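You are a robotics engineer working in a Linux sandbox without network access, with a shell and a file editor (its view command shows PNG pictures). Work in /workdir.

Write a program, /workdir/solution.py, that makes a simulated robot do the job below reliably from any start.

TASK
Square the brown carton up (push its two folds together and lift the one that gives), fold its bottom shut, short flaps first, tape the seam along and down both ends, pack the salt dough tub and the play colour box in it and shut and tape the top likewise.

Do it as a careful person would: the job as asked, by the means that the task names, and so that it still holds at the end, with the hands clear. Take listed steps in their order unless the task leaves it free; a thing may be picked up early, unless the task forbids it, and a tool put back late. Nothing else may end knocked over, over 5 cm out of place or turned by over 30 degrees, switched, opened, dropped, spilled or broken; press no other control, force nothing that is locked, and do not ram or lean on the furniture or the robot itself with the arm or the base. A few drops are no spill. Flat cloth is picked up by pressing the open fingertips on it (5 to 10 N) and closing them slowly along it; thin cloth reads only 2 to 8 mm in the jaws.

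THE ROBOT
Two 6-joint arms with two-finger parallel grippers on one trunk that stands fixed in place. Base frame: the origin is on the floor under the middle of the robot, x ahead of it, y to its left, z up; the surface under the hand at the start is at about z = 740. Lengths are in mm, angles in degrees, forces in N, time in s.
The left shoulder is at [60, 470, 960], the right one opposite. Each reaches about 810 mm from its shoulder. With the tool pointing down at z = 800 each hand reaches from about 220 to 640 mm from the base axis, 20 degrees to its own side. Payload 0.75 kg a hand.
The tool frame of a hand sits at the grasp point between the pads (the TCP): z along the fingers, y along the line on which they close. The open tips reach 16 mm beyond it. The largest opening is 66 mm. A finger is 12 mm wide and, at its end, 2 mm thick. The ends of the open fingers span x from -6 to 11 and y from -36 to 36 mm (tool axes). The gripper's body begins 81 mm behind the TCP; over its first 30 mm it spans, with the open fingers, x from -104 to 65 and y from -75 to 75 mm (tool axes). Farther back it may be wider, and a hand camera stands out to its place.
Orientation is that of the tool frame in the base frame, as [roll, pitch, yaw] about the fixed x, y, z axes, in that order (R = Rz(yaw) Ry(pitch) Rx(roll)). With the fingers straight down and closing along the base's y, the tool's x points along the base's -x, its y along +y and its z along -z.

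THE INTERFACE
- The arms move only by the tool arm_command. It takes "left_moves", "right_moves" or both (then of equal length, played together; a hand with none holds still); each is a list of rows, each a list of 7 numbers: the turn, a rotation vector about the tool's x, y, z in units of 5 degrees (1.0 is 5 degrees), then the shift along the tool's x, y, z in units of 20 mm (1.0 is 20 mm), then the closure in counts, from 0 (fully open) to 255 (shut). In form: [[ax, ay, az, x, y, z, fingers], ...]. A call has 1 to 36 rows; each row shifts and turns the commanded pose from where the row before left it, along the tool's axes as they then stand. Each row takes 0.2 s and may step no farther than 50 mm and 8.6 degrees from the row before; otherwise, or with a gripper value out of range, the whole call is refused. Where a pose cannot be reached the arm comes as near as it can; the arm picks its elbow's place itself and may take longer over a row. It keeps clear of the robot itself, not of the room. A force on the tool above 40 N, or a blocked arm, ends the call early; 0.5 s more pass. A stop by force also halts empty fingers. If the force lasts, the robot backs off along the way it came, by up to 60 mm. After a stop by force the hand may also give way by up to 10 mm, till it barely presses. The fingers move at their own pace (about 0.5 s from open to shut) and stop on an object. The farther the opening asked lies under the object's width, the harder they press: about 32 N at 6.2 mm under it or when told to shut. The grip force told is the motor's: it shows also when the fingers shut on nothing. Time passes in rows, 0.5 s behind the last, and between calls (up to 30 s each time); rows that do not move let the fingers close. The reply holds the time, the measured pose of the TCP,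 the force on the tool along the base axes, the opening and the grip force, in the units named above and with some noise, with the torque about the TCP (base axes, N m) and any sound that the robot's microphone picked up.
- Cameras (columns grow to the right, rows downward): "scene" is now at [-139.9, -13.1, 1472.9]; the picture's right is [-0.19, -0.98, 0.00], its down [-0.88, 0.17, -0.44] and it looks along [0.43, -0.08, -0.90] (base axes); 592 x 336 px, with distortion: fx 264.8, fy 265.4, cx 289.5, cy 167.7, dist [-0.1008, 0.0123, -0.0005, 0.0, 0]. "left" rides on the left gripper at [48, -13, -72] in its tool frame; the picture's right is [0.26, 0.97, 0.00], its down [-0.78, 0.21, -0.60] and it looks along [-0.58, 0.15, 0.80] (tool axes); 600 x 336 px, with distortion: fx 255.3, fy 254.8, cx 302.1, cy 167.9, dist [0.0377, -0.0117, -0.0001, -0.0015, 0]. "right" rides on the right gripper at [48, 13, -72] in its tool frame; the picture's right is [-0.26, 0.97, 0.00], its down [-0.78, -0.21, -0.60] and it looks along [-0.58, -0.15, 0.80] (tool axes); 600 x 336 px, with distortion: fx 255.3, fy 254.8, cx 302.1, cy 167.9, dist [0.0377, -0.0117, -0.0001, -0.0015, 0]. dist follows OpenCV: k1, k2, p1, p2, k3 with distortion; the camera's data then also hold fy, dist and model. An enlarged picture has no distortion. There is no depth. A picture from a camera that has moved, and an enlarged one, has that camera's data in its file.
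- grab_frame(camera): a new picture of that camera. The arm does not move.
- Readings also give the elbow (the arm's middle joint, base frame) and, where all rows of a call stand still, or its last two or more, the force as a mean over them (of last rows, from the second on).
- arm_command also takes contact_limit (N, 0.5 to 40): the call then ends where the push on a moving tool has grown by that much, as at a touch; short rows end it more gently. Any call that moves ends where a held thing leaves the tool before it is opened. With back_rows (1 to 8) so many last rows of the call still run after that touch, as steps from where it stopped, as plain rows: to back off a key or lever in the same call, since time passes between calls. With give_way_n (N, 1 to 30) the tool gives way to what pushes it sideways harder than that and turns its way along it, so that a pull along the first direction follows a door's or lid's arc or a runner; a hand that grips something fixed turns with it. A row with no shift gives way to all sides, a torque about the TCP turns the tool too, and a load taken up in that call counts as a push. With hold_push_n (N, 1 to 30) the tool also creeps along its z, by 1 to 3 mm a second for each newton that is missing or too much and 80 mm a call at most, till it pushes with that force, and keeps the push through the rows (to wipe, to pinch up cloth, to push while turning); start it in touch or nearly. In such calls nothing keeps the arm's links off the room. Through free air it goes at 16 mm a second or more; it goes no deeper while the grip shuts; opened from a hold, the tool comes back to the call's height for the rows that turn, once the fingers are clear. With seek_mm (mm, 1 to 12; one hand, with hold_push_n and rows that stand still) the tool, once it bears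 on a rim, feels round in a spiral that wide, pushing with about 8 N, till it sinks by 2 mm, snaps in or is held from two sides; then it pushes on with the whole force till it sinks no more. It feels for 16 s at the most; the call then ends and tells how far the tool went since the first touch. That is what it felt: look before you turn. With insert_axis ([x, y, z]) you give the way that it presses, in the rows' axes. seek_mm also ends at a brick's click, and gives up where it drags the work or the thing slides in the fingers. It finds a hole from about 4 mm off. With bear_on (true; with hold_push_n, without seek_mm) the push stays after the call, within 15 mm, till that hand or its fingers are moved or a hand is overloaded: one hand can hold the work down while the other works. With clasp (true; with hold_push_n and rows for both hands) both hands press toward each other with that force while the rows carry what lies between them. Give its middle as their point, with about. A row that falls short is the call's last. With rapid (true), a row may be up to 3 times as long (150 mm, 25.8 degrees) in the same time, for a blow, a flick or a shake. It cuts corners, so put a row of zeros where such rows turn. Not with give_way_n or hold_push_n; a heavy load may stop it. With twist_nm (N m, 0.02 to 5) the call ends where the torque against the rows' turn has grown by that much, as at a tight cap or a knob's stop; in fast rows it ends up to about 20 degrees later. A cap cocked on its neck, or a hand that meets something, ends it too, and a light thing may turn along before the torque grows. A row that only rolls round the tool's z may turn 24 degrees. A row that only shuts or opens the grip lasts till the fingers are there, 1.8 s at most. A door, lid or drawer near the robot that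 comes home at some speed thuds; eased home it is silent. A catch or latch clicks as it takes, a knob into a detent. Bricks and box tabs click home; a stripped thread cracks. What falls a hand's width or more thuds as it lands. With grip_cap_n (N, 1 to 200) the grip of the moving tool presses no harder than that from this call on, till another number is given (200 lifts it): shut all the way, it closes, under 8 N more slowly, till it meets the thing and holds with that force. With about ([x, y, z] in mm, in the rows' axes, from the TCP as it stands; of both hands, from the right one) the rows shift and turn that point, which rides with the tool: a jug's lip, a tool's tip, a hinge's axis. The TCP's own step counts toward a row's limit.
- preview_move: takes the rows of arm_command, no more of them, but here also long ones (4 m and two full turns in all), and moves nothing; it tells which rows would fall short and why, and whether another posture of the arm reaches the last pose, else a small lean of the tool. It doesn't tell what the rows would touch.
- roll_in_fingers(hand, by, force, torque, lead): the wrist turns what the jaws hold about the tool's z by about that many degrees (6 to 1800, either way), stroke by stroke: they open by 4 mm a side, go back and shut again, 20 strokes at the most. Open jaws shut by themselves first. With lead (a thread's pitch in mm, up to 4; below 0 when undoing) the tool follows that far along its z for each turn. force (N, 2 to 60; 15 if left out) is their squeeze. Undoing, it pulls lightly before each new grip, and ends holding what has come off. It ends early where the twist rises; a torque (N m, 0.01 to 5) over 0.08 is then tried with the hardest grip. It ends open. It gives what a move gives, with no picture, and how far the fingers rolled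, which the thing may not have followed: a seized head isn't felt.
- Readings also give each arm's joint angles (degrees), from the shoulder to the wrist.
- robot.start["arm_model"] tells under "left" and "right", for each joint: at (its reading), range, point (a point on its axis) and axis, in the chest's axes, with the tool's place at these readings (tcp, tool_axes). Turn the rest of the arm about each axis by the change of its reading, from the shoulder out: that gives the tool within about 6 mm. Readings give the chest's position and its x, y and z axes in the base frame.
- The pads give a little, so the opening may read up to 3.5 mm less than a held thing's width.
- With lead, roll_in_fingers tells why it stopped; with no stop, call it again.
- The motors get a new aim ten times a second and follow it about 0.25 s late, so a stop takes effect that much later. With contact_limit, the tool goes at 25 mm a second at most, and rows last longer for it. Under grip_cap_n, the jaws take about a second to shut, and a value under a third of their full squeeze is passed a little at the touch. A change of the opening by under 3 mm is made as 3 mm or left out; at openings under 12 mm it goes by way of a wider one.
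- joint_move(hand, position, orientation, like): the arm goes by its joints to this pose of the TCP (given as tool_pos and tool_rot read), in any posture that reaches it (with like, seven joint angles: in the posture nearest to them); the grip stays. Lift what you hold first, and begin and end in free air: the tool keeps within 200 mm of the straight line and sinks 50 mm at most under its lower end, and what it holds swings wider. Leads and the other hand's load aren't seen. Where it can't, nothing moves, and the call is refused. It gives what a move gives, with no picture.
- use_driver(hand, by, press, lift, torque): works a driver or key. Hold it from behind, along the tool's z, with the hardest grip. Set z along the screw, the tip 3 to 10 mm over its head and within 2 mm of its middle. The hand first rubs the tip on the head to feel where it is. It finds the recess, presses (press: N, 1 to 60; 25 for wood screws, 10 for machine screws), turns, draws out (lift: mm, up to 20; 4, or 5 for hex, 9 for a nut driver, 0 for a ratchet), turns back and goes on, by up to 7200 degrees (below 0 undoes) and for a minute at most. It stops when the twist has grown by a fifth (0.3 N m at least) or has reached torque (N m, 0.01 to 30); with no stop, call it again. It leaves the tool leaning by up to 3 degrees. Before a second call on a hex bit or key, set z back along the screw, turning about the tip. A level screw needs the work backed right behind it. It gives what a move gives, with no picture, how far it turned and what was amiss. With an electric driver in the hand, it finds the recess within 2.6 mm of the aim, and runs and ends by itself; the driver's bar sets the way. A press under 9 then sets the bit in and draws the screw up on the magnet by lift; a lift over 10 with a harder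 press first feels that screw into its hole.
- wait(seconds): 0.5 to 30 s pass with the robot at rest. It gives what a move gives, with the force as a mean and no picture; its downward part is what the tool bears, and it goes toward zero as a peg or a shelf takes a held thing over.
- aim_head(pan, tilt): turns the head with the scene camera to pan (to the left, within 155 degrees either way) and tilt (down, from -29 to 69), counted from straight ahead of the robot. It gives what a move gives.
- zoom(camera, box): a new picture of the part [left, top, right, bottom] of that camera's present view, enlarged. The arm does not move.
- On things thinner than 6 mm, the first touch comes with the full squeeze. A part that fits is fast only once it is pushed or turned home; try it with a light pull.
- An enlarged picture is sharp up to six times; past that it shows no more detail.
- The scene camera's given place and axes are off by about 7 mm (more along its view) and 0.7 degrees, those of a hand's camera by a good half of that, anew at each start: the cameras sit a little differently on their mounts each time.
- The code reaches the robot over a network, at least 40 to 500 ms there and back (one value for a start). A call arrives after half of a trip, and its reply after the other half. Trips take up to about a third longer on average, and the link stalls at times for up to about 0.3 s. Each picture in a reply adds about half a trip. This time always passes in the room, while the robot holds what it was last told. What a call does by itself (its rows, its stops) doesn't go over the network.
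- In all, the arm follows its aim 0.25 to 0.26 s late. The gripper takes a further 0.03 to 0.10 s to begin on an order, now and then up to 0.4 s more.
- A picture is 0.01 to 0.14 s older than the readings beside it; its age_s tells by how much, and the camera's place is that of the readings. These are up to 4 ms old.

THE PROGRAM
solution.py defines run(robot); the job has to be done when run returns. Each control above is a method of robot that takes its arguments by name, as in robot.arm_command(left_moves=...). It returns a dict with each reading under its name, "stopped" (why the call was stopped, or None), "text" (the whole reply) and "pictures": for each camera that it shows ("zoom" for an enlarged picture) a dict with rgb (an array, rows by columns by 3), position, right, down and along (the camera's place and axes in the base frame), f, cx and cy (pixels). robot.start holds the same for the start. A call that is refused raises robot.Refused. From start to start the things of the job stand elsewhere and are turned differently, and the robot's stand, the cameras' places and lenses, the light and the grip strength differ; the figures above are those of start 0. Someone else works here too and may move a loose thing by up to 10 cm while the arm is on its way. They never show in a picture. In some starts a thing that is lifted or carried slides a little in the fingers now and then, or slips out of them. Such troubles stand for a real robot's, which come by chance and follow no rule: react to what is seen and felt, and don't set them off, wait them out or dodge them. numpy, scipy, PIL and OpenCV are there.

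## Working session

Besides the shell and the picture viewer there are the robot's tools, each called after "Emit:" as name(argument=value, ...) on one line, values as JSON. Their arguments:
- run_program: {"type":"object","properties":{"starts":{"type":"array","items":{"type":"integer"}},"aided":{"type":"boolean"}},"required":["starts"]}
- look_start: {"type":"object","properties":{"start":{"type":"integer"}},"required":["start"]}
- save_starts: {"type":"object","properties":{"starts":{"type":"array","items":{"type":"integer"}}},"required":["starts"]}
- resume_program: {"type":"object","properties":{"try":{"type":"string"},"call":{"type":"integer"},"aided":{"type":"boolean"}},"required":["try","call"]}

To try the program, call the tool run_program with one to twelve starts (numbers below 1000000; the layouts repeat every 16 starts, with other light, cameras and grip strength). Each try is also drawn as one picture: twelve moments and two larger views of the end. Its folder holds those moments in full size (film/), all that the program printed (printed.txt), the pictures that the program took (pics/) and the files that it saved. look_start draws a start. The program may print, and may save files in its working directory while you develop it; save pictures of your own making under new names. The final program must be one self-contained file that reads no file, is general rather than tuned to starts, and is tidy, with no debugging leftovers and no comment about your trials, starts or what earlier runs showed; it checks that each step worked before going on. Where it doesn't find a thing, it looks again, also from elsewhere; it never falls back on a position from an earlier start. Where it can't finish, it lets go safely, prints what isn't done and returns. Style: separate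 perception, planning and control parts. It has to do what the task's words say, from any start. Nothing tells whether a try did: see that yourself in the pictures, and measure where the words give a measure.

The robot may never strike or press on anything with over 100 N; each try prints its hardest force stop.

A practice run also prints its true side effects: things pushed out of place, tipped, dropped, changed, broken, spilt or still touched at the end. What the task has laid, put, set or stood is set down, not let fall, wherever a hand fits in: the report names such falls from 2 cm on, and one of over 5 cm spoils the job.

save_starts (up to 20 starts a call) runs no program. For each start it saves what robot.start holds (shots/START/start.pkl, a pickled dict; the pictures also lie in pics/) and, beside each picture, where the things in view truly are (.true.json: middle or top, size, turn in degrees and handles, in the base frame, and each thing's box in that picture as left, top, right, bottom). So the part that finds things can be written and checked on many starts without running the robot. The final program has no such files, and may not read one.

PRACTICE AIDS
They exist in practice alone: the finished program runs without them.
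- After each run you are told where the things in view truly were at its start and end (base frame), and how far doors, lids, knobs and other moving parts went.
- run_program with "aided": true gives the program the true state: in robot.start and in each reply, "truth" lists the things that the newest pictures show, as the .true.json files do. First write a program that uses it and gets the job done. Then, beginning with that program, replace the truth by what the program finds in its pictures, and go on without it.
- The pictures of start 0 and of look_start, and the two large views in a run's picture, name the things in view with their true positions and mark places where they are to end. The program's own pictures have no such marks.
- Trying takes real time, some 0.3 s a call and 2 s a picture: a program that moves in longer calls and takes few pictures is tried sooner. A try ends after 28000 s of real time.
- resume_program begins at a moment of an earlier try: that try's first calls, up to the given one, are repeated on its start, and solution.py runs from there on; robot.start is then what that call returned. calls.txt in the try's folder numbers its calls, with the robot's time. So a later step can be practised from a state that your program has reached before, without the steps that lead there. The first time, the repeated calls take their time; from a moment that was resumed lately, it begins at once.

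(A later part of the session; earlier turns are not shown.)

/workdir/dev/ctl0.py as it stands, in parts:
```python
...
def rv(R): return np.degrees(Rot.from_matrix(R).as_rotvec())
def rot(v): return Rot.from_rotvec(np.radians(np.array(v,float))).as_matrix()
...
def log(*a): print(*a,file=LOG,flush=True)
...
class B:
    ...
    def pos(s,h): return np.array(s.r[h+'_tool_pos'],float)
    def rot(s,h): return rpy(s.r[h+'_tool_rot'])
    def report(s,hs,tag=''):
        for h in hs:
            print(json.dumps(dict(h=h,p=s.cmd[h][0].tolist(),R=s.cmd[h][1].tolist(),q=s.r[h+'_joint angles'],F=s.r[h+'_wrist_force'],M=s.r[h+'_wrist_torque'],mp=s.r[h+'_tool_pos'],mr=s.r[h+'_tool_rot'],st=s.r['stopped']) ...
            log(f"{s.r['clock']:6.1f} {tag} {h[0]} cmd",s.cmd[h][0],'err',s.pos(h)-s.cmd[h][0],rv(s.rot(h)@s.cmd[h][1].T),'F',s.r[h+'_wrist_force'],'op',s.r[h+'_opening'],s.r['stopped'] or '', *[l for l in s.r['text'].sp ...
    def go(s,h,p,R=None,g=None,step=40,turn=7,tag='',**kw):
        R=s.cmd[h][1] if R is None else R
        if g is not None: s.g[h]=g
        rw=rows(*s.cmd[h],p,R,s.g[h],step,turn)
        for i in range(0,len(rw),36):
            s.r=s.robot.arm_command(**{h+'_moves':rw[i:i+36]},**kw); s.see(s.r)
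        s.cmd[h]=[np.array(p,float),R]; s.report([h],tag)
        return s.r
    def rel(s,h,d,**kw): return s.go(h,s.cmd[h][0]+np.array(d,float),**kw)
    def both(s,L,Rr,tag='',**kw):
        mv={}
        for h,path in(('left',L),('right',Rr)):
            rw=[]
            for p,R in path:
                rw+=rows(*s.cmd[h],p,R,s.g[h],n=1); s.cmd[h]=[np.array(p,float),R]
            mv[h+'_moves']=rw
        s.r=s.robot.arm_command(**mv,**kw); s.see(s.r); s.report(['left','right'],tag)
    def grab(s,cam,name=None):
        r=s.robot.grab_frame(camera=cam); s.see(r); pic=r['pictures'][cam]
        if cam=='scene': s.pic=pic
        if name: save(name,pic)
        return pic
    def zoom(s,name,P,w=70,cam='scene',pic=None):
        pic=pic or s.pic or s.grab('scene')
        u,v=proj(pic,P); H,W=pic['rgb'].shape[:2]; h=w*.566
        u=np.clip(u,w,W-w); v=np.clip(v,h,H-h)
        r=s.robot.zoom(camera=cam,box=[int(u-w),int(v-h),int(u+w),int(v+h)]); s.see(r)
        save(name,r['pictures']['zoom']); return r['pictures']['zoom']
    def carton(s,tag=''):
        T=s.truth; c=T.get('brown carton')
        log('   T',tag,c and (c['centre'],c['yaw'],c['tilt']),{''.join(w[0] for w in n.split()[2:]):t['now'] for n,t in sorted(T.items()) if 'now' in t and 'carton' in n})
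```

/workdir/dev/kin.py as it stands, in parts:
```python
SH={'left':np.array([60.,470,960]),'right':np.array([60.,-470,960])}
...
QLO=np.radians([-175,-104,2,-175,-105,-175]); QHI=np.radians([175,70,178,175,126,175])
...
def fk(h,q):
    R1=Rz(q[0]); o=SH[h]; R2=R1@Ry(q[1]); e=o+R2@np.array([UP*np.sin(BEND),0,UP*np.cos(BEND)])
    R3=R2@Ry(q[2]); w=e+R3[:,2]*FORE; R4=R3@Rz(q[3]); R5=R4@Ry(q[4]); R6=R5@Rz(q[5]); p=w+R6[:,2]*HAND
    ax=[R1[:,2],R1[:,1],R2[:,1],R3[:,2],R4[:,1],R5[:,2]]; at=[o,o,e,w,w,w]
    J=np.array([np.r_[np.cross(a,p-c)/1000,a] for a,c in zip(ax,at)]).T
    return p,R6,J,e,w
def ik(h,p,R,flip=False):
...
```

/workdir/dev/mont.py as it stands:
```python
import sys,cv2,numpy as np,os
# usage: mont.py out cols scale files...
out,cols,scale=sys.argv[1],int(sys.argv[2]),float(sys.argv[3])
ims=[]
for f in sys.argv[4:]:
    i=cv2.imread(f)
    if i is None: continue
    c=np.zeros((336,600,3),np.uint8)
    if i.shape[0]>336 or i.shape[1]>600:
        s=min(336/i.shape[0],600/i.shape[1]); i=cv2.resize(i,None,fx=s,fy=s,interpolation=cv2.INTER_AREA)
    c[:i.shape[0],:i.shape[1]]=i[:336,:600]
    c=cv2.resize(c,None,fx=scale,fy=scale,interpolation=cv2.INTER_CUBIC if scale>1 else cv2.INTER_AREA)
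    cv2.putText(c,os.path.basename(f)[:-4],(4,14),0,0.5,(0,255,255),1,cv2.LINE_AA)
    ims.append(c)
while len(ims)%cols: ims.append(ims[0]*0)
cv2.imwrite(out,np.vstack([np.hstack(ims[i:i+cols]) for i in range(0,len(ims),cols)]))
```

View /workdir/view/a.png

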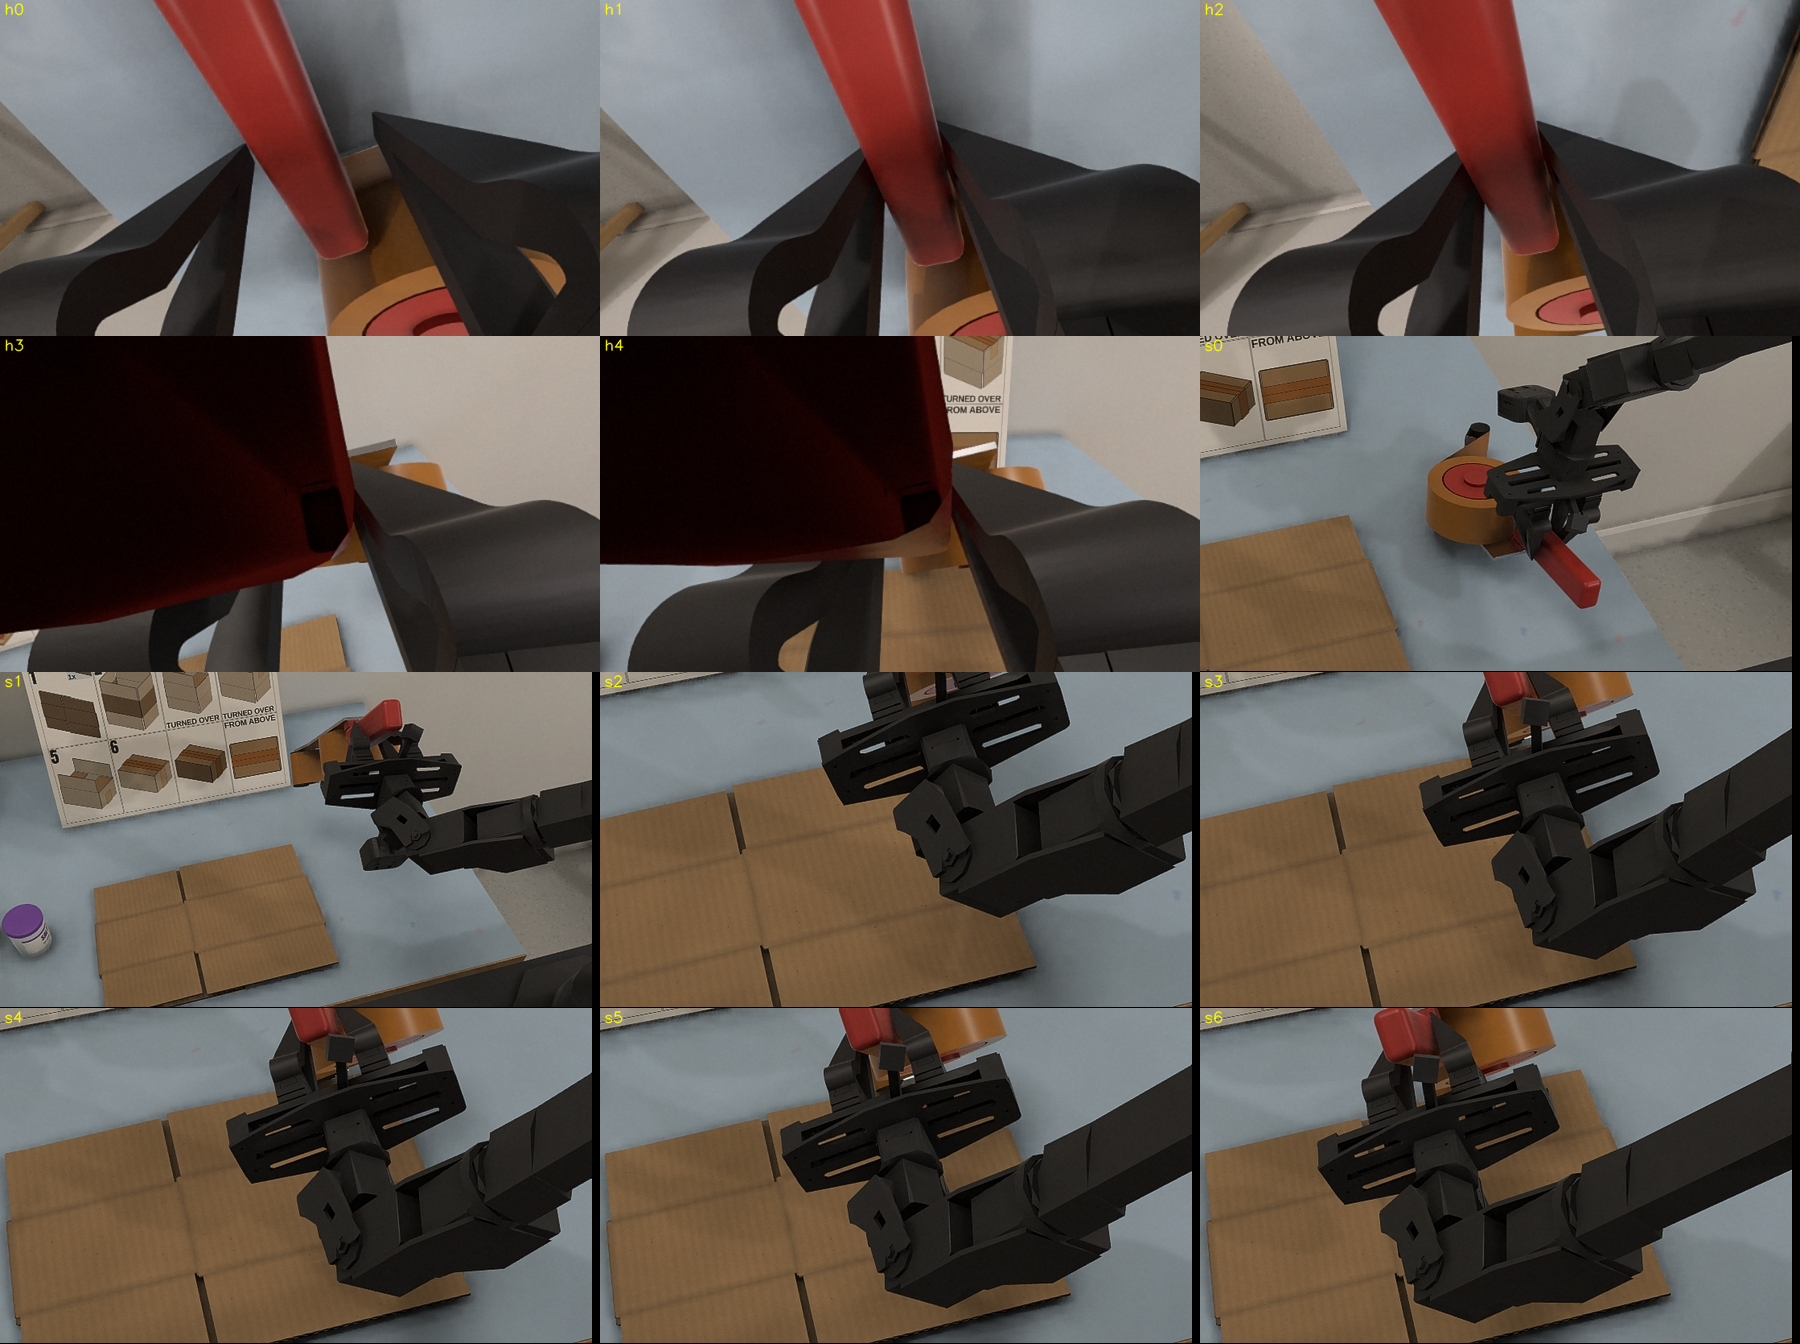

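```bash
cd /workdir
python3 - <<'EOF'
s=open('dev/ctl0.py').read()
s=s.replace("""        s.cmd[h]=[np.array(p,float),R]; s.report([h],tag)
""","""        p0=s.cmd[h][0]; s.cmd[h]=[np.array(p,float),R]
        if s.r['stopped']:
            if 'measured one' in s.r['stopped']: s.cmd={k:[s.pos(k),s.rot(k)] if k==h else s.cmd[k] for k in s.cmd}
            else:
                d=np.array(p,float)-p0; d/=np.linalg.norm(d); s.cmd[h][0]=p0+d*((s.pos(h)-p0)@d)
        s.report([h],tag)
""")
s=s.replace("s.r['stopped'] or '', *[l for l in s.r['text'].split('\\n') if not l.startswith(('left_','right_','clock','chest','head','right joints','left joints'))]","*[l[:110] for l in s.r['text'].split('\\n') if not l.startswith(('left_','right_','clock','chest','head','right joints','left joints'))]")
s=s.replace("def report(s,hs,tag=''):\n","def report(s,hs,tag=''):\n        if tag is None: return\n")
open('dev/ctl0.py','w').write(s)
EOF
cat dev/ctl0.py dev/kin.py > solution.py; cat >> solution.py <<'EOF'
def run(robot):
    b=B(robot)
    robot.aim_head(pan=-5,tilt=52); b.grab('scene')
    RL=rot([0,-22,0])@rot([0,0,-90])@D
    off=np.array([2,34*np.sign(-RL[0,1]),16.])
    def tl(p): return np.array(p)-RL@off
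    b.go('left',tl([278,-10,800]),RL,g=0)
    for x in np.arange(274,300,2.):
        b.go('left',tl([x,-10,765]),tag=None)
        b.go('left',tl([x,-10,730]),contact_limit=5,step=10,tag=None)
        t=b.pos('left')+b.rot('left')@off; log(x,t,b.r['left_wrist_force'])
        if x==274: z0=t[2]
        if t[2]>z0+2: break
    b.rel('left',(0,0,-3)); b.grab('left','l0'); b.carton()
    RR=rot([35,0,0])@D
    def tr(p): return np.array(p)-RR[:,2]*16
    b.go('right',tr([380,-250,850]),RR,g=255)
    b.go('right',tr([380,-250,738]),step=20)
    b.go('right',tr([380,-228,738]),step=10); b.zoom('s0',[403,-65,780],100); b.carton()
    for k,a in enumerate((8,14,20)):
        r=128
        b.go('right',tr([378,-95-r*np.cos(np.radians(a)),742+r*np.sin(np.radians(a))]),step=10)
        b.zoom(f's{k+1}',[403,-65,780],100); b.carton()
    b.grab('left','l1')
    b.go('right',tr([380,-260,780]),step=10); b.zoom(f's4',[403,-65,780],100); b.carton()
    robot.wait(seconds=10); b.grab('scene'); b.carton()
EOF
```

```text
(no output)
```

Emit:
run_program(starts=[12], aided=true)

```text
start 12: the program ran to its end; ended at 35 s after 26 calls; force stops 0; side effects: none; picture: runs/010_start12/film.png
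truly, at the start (base frame, mm): brown carton middle [403.0, 5.0, 742.0], turned -90.0 degrees; salt dough tub middle [442.0, 196.0, 771.0], turned 13.0 degrees; brown carton inside top [361.0, 5.0, 813.0], turned -90.0 degrees; play colour box middle [466.0, 296.0, 765.0], turned -91.0 degrees; brown carton back bottom flap middle [319.0, -135.0, 751.0], turned to 0.0 degrees (shut 90.0, open 0.0); brown carton back wall middle [403.0, -135.0, 751.0], turned to 178.0 degrees (shut 90.0, open 0.0); brown carton front bottom flap middle [319.0, 5.0, 742.0], turned to 0.0 degrees (shut 90.0, open 0.0); brown carton left bottom flap middle [323.0, 35.0, 748.0], turned to 0.0 degrees (shut 90.0, open 0.0); brown carton back top flap middle [487.0, -135.0, 751.0], turned to 0.0 degrees (shut 90.0, open 0.0); brown carton left wall middle [403.0, 35.0, 748.0], turned to 2.0 degrees (shut 90.0, open 0.0); brown carton front top flap middle [487.0, 5.0, 742.0], turned to 0.0 degrees (shut 90.0, open 0.0); brown carton left top flap middle [483.0, 35.0, 748.0], turned to 0.0 degrees (shut 90.0, open 0.0); pin cap middle [423.0, 450.0, 749.0], turned 90.0 degrees; press piston middle [528.0, 445.0, 777.0], turned 90.0 degrees; noodle die middle [328.0, 450.0, 747.0], turned 90.0 degrees; red tape gun middle [442.0, -371.0, 769.0], turned 10.0 degrees
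truly, at the end (base frame, mm): brown carton middle [404.0, 8.0, 742.0], turned -90.0 degrees; salt dough tub middle [442.0, 196.0, 771.0], turned 13.0 degrees; brown carton inside top [361.0, 8.0, 813.0], turned -90.0 degrees; play colour box middle [466.0, 296.0, 765.0], turned -91.0 degrees; brown carton front bottom flap middle [320.0, 9.0, 742.0], turned to 0.0 degrees (shut 90.0, open 0.0); brown carton left bottom flap middle [324.0, 39.0, 748.0], turned to 0.0 degrees (shut 90.0, open 0.0); brown carton left wall middle [404.0, 38.0, 748.0], turned to 2.0 degrees (shut 90.0, open 0.0); brown carton right wall middle [402.0, -162.0, 744.0], turned to 2.0 degrees (shut 90.0, open 0.0); red tape gun middle [442.0, -371.0, 769.0], turned 10.0 degrees; brown carton back bottom flap middle [319.0, -131.0, 751.0], turned to 0.0 degrees (shut 90.0, open 0.0); brown carton right bottom flap middle [322.0, -162.0, 744.0], turned to -0.0 degrees (shut 90.0, open 0.0); brown carton back wall middle [402.0, -132.0, 751.0], turned to 178.0 degrees (shut 90.0, open 0.0); brown carton back top flap middle [486.0, -133.0, 751.0], turned to 0.0 degrees (shut 90.0, open 0.0); brown carton front top flap middle [487.0, 7.0, 742.0], turned to 0.0 degrees (shut 90.0, open 0.0); brown carton left top flap middle [484.0, 37.0, 748.0], turned to 0.0 degrees (shut 90.0, open 0.0); carton leaflet middle [767.0, -65.0, 873.0], turned -90.0 degrees
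truly, parts that move: brown carton back bottom flap turns from 90 (shut) to 0 (open) degrees: 0 at the start, 0 to 0 on the way, 0 at the end; brown carton back wall turns from 90 (shut) to 0 (open) degrees: 178 at the start, 178 to 178 on the way, 178 at the end; brown carton front bottom flap turns from 90 (shut) to 0 (open) degrees: 0 at the start, 0 to 0 on the way, 0 at the end; brown carton left bottom flap turns from 90 (shut) to 0 (open) degrees: 0 at the start, 0 to 0 on the way, 0 at the end; brown carton back top flap turns from 90 (shut) to 0 (open) degrees: 0 at the start, 0 to 0 on the way, 0 at the end; brown carton left wall turns from 90 (shut) to 0 (open) degrees: 2 at the start, 2 to 2 on the way, 2 at the end; brown carton front top flap turns from 90 (shut) to 0 (open) degrees: 0 at the start, 0 to 0 on the way, 0 at the end; brown carton left top flap turns from 90 (shut) to 0 (open) degrees: 0 at the start, 0 to 0 on the way, 0 at the end
```

```bash
cd /workdir; cd $(ls -d runs/*/ | tail -1); cat log.txt;  python3 ../../dev/mont.py ../../view/a.png 3 .8 l?.png s[0234].png
```

```text
   4.6  l cmd [303.5 -12.  827.6] err [ 2.   5.7 -0.6] [ 0.6 -0.1  0.7] F [-3.7, 10.7, 1.7] op 66.0
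274.0 [279.2  -9.  739.3] [0.4, 1.2, 0.8]
276.0 [278.5  -7.9 739.3] [-2.6, 5.9, 0.5]
278.0 [277.8  -8.1 752.8] [-0.3, -0.4, -2.1]
  14.1  l cmd [303.5 -12.  777.4] err [-0.   2.1  3.2] [ 0.8 -0.3 -0.4] F [-2.7, 6.8, 1.1] op 66.0
   T  ([403.0, 5.0, 742.0], -90.0, 0) {'bbf': 0.0, 'btf': 0.0, 'bw': 178.0, 'fbf': 0.0, 'ftf': 0.0, 'lbf': 0.0, 'ltf': 0.0, 'lw': 2.0}
  16.0  r cmd [ 380.  -259.2  863.1] err [ 2.4 -0.1  6.7] [ 0.4 -0.7  0.1] F [1.2, 0.1, 3.1] op 0.0
  17.7  r cmd [ 380.  -259.2  751.1] err [-0.2 -0.1  3.7] [ 0.7 -0.  -0.2] F [-2.9, -1.7, 3.5] op 0.0
  18.9  r cmd [ 380.  -237.2  751.1] err [-0.8 -2.5  2.4] [ 0.5 -0.  -0.1] F [-5.3, -2.9, 3.8] op 0.0
   T  ([403.0, 5.0, 742.0], -90.0, 0) {'bbf': 0.0, 'btf': 0.0, 'bw': 178.0, 'fbf': 0.0, 'ftf': 0.0, 'lbf': 0.0, 'ltf': 0.0, 'lw': 2.0}
  20.2  r cmd [ 378.  -230.9  772.9] err [ 0.  -2.9 -4.3] [ 0.2  0.8 -0.4] F [4.3, 1.1, -6.5] op 0.0
   T  ([404.0, 8.0, 742.0], -90.0, 0) {'bbf': 0.0, 'btf': 0.0, 'bw': 178.0, 'fbf': 0.0, 'ftf': 0.0, 'lbf': 0.0, 'ltf': 0.0, 'lw': 2.0}
  21.3  r cmd [ 378.  -228.4  786.1] err [ 0.4 -2.6 -4. ] [ 0.2  0.8 -0.5] F [3.9, 0.5, -7.1] op 0.0
   T  ([404.0, 8.0, 742.0], -90.0, 0) {'bbf': 0.0, 'btf': 0.0, 'bw': 178.0, 'fbf': 0.0, 'ftf': 0.0, 'lbf': 0.0, 'ltf': 0.0, 'lw': 2.0}
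  22.4  r cmd [ 378.  -224.5  798.9] err [-1.5 -3.5 -4.9] [ 0.1  1.1 -0.5] F [-0.3, -0.6, -6.4] op 0.0
   T  ([404.0, 8.0, 742.0], -90.0, 0) {'bbf': 0.0, 'btf': 0.0, 'bw': 178.0, 'fbf': 0.0, 'ftf': 0.0, 'lbf': 0.0, 'ltf': 0.0, 'lw': 2.0}
  24.2  r cmd [ 380.  -269.2  793.1] err [ 0.   3.1 -2.3] [ 0.5  0.7 -0.1] F [5.4, 3.2, -5.0] op 0.0
   T  ([404.0, 8.0, 742.0], -90.0, 0) {'bbf': 0.0, 'btf': 0.0, 'bw': 178.0, 'fbf': 0.0, 'ftf': 0.0, 'lbf': 0.0, 'ltf': 0.0, 'lw': 2.0}
   T  ([404.0, 8.0, 742.0], -90.0, 0) {'bbf': 0.0, 'btf': 0.0, 'bw': 178.0, 'fbf': 0.0, 'ftf': 0.0, 'lbf': 0.0, 'ltf': 0.0, 'lw': 2.0}
```

View /workdir/view/a.png

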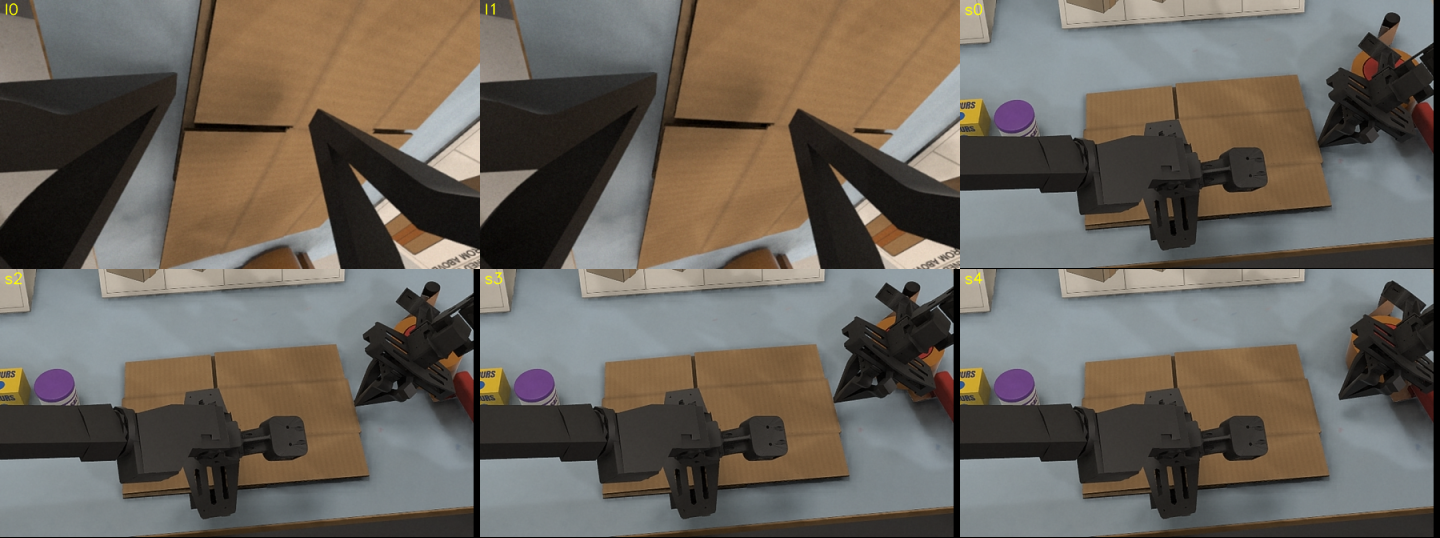

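```bash
cd /workdir
cat dev/ctl0.py dev/kin.py > solution.py; cat >> solution.py <<'EOF'
def run(robot):
    b=B(robot); rng=np.random.default_rng(1)
    for h,s in (('left',1),('right',-1)):
        p=np.array([350,s*220,1000.])
        b.r=robot.joint_move(hand=h,position=p.tolist(),orientation=[180,0,180]); b.cmd[h]=[p,D]; b.report([h],'jm')
    for i in range(45):
        path={}
        for h,s in (('left',1),('right',-1)):
            while 1:
                if i%3==0:
                    p=rng.uniform([280,130,900],[520,330,1120])*[1,s,1]; R=rot([-s*rng.uniform(-10,50),rng.uniform(-25,25),0])@rot([0,0,rng.uniform(-60,60)])@D
                else:
                    p=b.cmd[h][0]+rng.normal(size=3)*15; R=rot(rng.normal(size=3)*3)@b.cmd[h][1]
                q=ik(h,p,R)
                if q is not None and (q>QLO+.15).all() and (q<QHI-.15).all() and q[2]>.6 and q[4]>.35: break
            n=18 if i%3==0 else 4
            p0,R0=b.cmd[h]; w=rv(R0.T@R)
            path[h]=[(p0+(p-p0)*t,R0@rot(w*t)) for t in np.linspace(0,1,n+1)[1:]]
        b.both(path['left'],path['right'],tag='id')
    log('----')
    b.go('right',[280,-330,900],D,g=255)
    b.go('right',[280,-300,790],D,g=255)
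    r=robot.arm_command(right_moves=[[0,0,0,0,0,0,255]]*10,hold_push_n=3); b.r=r; b.report(['right'],'hp3')
    b.rel('right',(0,0,0)); b.rel('right',(0,0,20)); b.rel('right',(0,0,-10))
    r=robot.arm_command(right_moves=[[0,0,0,0,0,0,255]]*2,hold_push_n=8,bear_on=True); b.r=r; b.report(['right'],'hp8')
    b.r=robot.wait(seconds=2); b.report(['right'],'w')
    b.rel('right',(0,0,0)); b.rel('right',(0,0,20)); b.rel('right',(0,0,-10))
    r=robot.arm_command(right_moves=[[0,0,0,0,0,0,255]]*10,hold_push_n=8); b.r=r; b.report(['right'],'hp8')
    b.r=robot.wait(seconds=2); b.report(['right'],'w')
    b.rel('right',(0,0,20)); b.rel('right',(0,0,-10))
    for d in ([-30,0,0],[0,30,0],[0,0,-40]): log(robot.preview_move(right_moves=[[0,0,0,*d,255]])['text'])
    b.rel('right',(0,0,100))
EOF
```

```text
(no output)
```

Emit:
run_program(starts=[12])

```text
start 12: the program ran to its end; ended at 130 s after 66 calls; force stops 0; side effects: none; picture: runs/011_start12/film.png
truly, at the start (base frame, mm): brown carton middle [403.0, 5.0, 742.0], turned -90.0 degrees; salt dough tub middle [442.0, 196.0, 771.0], turned 13.0 degrees; brown carton inside top [361.0, 5.0, 813.0], turned -90.0 degrees; play colour box middle [466.0, 296.0, 765.0], turned -91.0 degrees; brown carton back bottom flap middle [319.0, -135.0, 751.0], turned to 0.0 degrees (shut 90.0, open 0.0); brown carton back wall middle [403.0, -135.0, 751.0], turned to 178.0 degrees (shut 90.0, open 0.0); brown carton front bottom flap middle [319.0, 5.0, 742.0], turned to 0.0 degrees (shut 90.0, open 0.0); brown carton left bottom flap middle [323.0, 35.0, 748.0], turned to 0.0 degrees (shut 90.0, open 0.0); brown carton back top flap middle [487.0, -135.0, 751.0], turned to 0.0 degrees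 (shut 90.0, open 0.0); brown carton left wall middle [403.0, 35.0, 748.0], turned to 2.0 degrees (shut 90.0, open 0.0); brown carton front top flap middle [487.0, 5.0, 742.0], turned to 0.0 degrees (shut 90.0, open 0.0); brown carton left top flap middle [483.0, 35.0, 748.0], turned to 0.0 degrees (shut 90.0, open 0.0); pin cap middle [423.0, 450.0, 749.0], turned 90.0 degrees; press piston middle [528.0, 445.0, 777.0], turned 90.0 degrees; noodle die middle [328.0, 450.0, 747.0], turned 90.0 degrees; red tape gun middle [442.0, -371.0, 769.0], turned 10.0 degrees
truly, at the end (base frame, mm): brown carton middle [403.0, 5.0, 742.0], turned -90.0 degrees; salt dough tub middle [442.0, 196.0, 771.0], turned 13.0 degrees; brown carton inside top [361.0, 5.0, 813.0], turned -90.0 degrees; play colour box middle [466.0, 296.0, 765.0], turned -91.0 degrees; brown carton right bottom flap middle [323.0, -165.0, 744.0], turned to -0.0 degrees (shut 90.0, open 0.0); brown carton back bottom flap middle [319.0, -135.0, 751.0], turned to 0.0 degrees (shut 90.0, open 0.0); red tape gun middle [442.0, -371.0, 769.0], turned 10.0 degrees; brown carton right wall middle [403.0, -165.0, 744.0], turned to 2.0 degrees (shut 90.0, open 0.0); brown carton back wall middle [403.0, -135.0, 751.0], turned to 178.0 degrees (shut 90.0, open 0.0); pin cap middle [423.0, 450.0, 749.0], turned 90.0 degrees; noodle die middle [328.0, 450.0, 747.0], turned 90.0 degrees; press piston middle [528.0, 445.0, 777.0], turned 90.0 degrees; brown carton back top flap middle [487.0, -135.0, 751.0], turned to 0.0 degrees (shut 90.0, open 0.0); brown carton left wall middle [403.0, 35.0, 748.0], turned to 2.0 degrees (shut 90.0, open 0.0); brown carton left bottom flap middle [323.0, 35.0, 748.0], turned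 to 0.0 degrees (shut 90.0, open 0.0); brown carton left top flap middle [483.0, 35.0, 748.0], turned to 0.0 degrees (shut 90.0, open 0.0)
truly, parts that move: brown carton back bottom flap turns from 90 (shut) to 0 (open) degrees: 0 at the start, 0 to 0 on the way, 0 at the end; brown carton back wall turns from 90 (shut) to 0 (open) degrees: 178 at the start, 178 to 178 on the way, 178 at the end; brown carton front bottom flap turns from 90 (shut) to 0 (open) degrees: 0 at the start, 0 to 0 on the way, 0 at the end; brown carton left bottom flap turns from 90 (shut) to 0 (open) degrees: 0 at the start, 0 to 0 on the way, 0 at the end; brown carton back top flap turns from 90 (shut) to 0 (open) degrees: 0 at the start, 0 to 0 on the way, 0 at the end; brown carton left wall turns from 90 (shut) to 0 (open) degrees: 2 at the start, 2 to 2 on the way, 2 at the end; brown carton front top flap turns from 90 (shut) to 0 (open) degrees: 0 at the start, 0 to 0 on the way, 0 at the end; brown carton left top flap turns from 90 (shut) to 0 (open) degrees: 0 at the start, 0 to 0 on the way, 0 at the end
```

```bash
cd /workdir; cat > dev/fit2.py <<'EOF'
import numpy as np,json,sys
from scipy.spatial.transform import Rotation as Rot
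np.set_printoptions(precision=2,suppress=True,linewidth=200)
exec(open('/workdir/dev/kin.py').read())
for h in SH:
    A=[];prev=None
    for l in list(open(sys.argv[1]))[:92]:
        d=json.loads(l)
        if d['h']!=h: continue
        q=ik(h,np.array(d['mp']),Rot.from_euler('xyz',d['mr'],degrees=True).as_matrix()); qc=ik(h,np.array(d['p']),np.array(d['R']))
        p,R,J,e,w=fk(h,q); tau=J.T@np.r_[d['F'],d['M']]
        g=(J[:3].T@[0,0,-1])*0
        # gravity lever of a mass 90 mm beyond the wrist, and of the elbow
        c=w+R[:,2]*90; gh=np.array([J[3:,j]@np.cross((c-o)/1000,[0,0,-1]) for j,o in enumerate([SH[h],SH[h],e,w,w,w])])
        gw=np.array([J[3:,j]@np.cross((w-o)/1000,[0,0,-1]) for j,o in enumerate([SH[h],SH[h],e,w,w,w])])
        if prev is not None: A.append([np.degrees(q-qc),np.degrees(qc-prev),tau,gh,gw])
        prev=q
    A=np.array(A)
    for j in range(6):
        e,dq,tau,gh,gw=A[:,:,j].T; m=abs(dq)>1.5
        X=np.c_[np.sign(dq),np.ones(len(e)),gh] if j not in(0,5) else np.c_[np.sign(dq),np.ones(len(e))]
        k=np.linalg.lstsq(X[m],e[m],rcond=None)[0]
        X2=np.c_[np.radians(e),X[:,1:]]; k2=np.linalg.lstsq(X2,tau,rcond=None)[0]
        print(h,j,m.sum(),'err~',k,'res',np.std(X[m]@k-e[m]).round(2),'| tau~',k2,'res',np.std(X2@k2-tau).round(2))
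EOF
R=$(ls -d runs/*/ | tail -1); python3 dev/fit2.py $R/raw.txt; head -2 $R/log.txt; sed -n '/----/,$p' $R/log.txt
```

```text
left 0 32 err~ [-0.31 -0.15] res 0.17 | tau~ [35.93  0.06] res 0.84
left 1 36 err~ [-0.62 -0.45  3.06] res 0.22 | tau~ [-10.66  -0.59   2.16] res 0.62
left 2 42 err~ [-0.6   0.1   2.47] res 0.26 | tau~ [206.14   0.3   -9.91] res 0.85
left 3 34 err~ [-0.28  0.29  2.75] res 0.21 | tau~ [-4.56 -0.    2.94] res 0.4
left 4 42 err~ [-0.21 -0.34  6.  ] res 0.28 | tau~ [-111.5    -0.53    3.48] res 1.41
left 5 39 err~ [-0.37 -0.24] res 0.33 | tau~ [7.33 0.  ] res 0.07
right 0 28 err~ [-0.38 -0.11] res 0.12 | tau~ [32.55  0.1 ] res 0.5
right 1 39 err~ [-0.48 -0.17  2.29] res 0.35 | tau~ [12.28 -0.77  2.06] res 0.67
right 2 39 err~ [-0.51  1.44 -3.1 ] res 0.21 | tau~ [234.68  -4.5    8.99] res 1.03
right 3 32 err~ [-0.17  0.12  9.34] res 0.18 | tau~ [-23.83   0.1    3.96] res 0.36
right 4 36 err~ [-0.1  -0.    3.31] res 0.25 | tau~ [-80.42   0.03   3.12] res 1.41
right 5 36 err~ [-0.38  0.1 ] res 0.32 | tau~ [ 6.05 -0.  ] res 0.06
   1.1 jm l cmd [ 350.  220. 1000.] err [ 1.   0.7 -9.3] [ 1.1  1.3 -0.4] F [7.7, -5.7, 1.5] op 66.0
   2.3 jm r cmd [ 350. -220. 1000.] err [-0.5  1.8 -9.7] [-1.1  1.2  0.2] F [7.6, 6.3, 1.8] op 66.0
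----
 109.8  r cmd [ 280. -330.  900.] err [ 0.8 -1.5  0. ] [ 0.1 -0.  -0.2] F [1.1, -0.5, 2.8] op 0.0
 111.0  r cmd [ 280. -300.  790.] err [ 1.4 -1.3 -0.6] [-0.2  0.4 -0.3] F [2.1, 0.0, 2.2] op 0.0
 113.6 hp3 r cmd [ 280. -300.  790.] err [  1.8  -1.1 -11.8] [-0.2  0.3 -0.3] F [1.4, -0.7, 3.6] op 0.0
 114.4  r cmd [ 280. -300.  790.] err [  1.6  -1.1 -11.9] [-0.2  0.4 -0.3] F [2.0, -1.5, 3.9] op 0.0
 115.1  r cmd [ 280. -300.  810.] err [ -2.2  -3.7 -18.4] [-0.8  1.2 -0.3] F [3.7, 0.7, -5.1] op 0.0
 115.9  r cmd [ 280. -300.  800.] err [  0.6  -1.5 -11.9] [-0.2  0.4 -0.3] F [1.8, 0.0, 3.8] op 0.0
 116.9 hp8 r cmd [ 280. -300.  800.] err [  0.9  -1.4 -17.3] [-0.2  0.4 -0.3] F [2.3, -1.6, 3.3] op 0.0
 119.5 w r cmd [ 280. -300.  800.] err [  1.1  -1.1 -32.2] [-0.2  0.3 -0.3] F [2.8, 0.6, 3.0] op 0.0
 120.2  r cmd [ 280. -300.  800.] err [  1.   -1.2 -32.3] [-0.2  0.3 -0.3] F [1.7, -0.9, 3.4] op 0.0
 121.0  r cmd [ 280. -300.  820.] err [ -2.3  -3.5 -39.3] [-0.7  1.1 -0.3] F [4.7, 2.1, -4.4] op 0.0
 121.8  r cmd [ 280. -300.  810.] err [  0.4  -1.4 -32.4] [-0.2  0.3 -0.3] F [2.7, 0.0, 3.9] op 0.0
 124.4 hp8 r cmd [ 280. -300.  810.] err [  0.7  -1.1 -54.9] [-0.1  0.2 -0.3] F [-1.6, -3.4, 25.7] op 0.0
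 126.9 w r cmd [ 280. -300.  810.] err [  0.7  -1.2 -54.9] [-0.1  0.2 -0.3] F [-2.5, -4.1, 26.3] op 0.0
 127.7  r cmd [ 280. -300.  830.] err [ -2.3  -2.9 -65. ] [-0.7  1.  -0.4] F [3.4, 2.0, -5.2] op 0.0
 128.5  r cmd [ 280. -300.  820.] err [  0.1  -1.5 -59.4] [-0.1  0.3 -0.4] F [0.8, -0.1, 3.3] op 0.0
right hand would fall short: row 1 (row 1: joint 2 at its end (1 is at the shoulder); short by 245.0 mm and 0.0 degrees; no clear posture reaches the last pose from here)
right hand would fall short: row 1 (row 1: joint 2 at its end (1 is at the shoulder); short by 214.0 mm and 0.0 degrees; no clear posture reaches the last pose from here)
right hand would fall short: row 1 (row 1: joint 5 at its end (1 is at the shoulder); short by 321.0 mm and 0.0 degrees; no clear posture reaches the last pose from here)
 129.9  r cmd [ 280. -300.  920.] err [ -5.7  -5.  -68.2] [-1.1  1.6 -0.4] F [0.0, -1.0, -4.3] op 0.0
```

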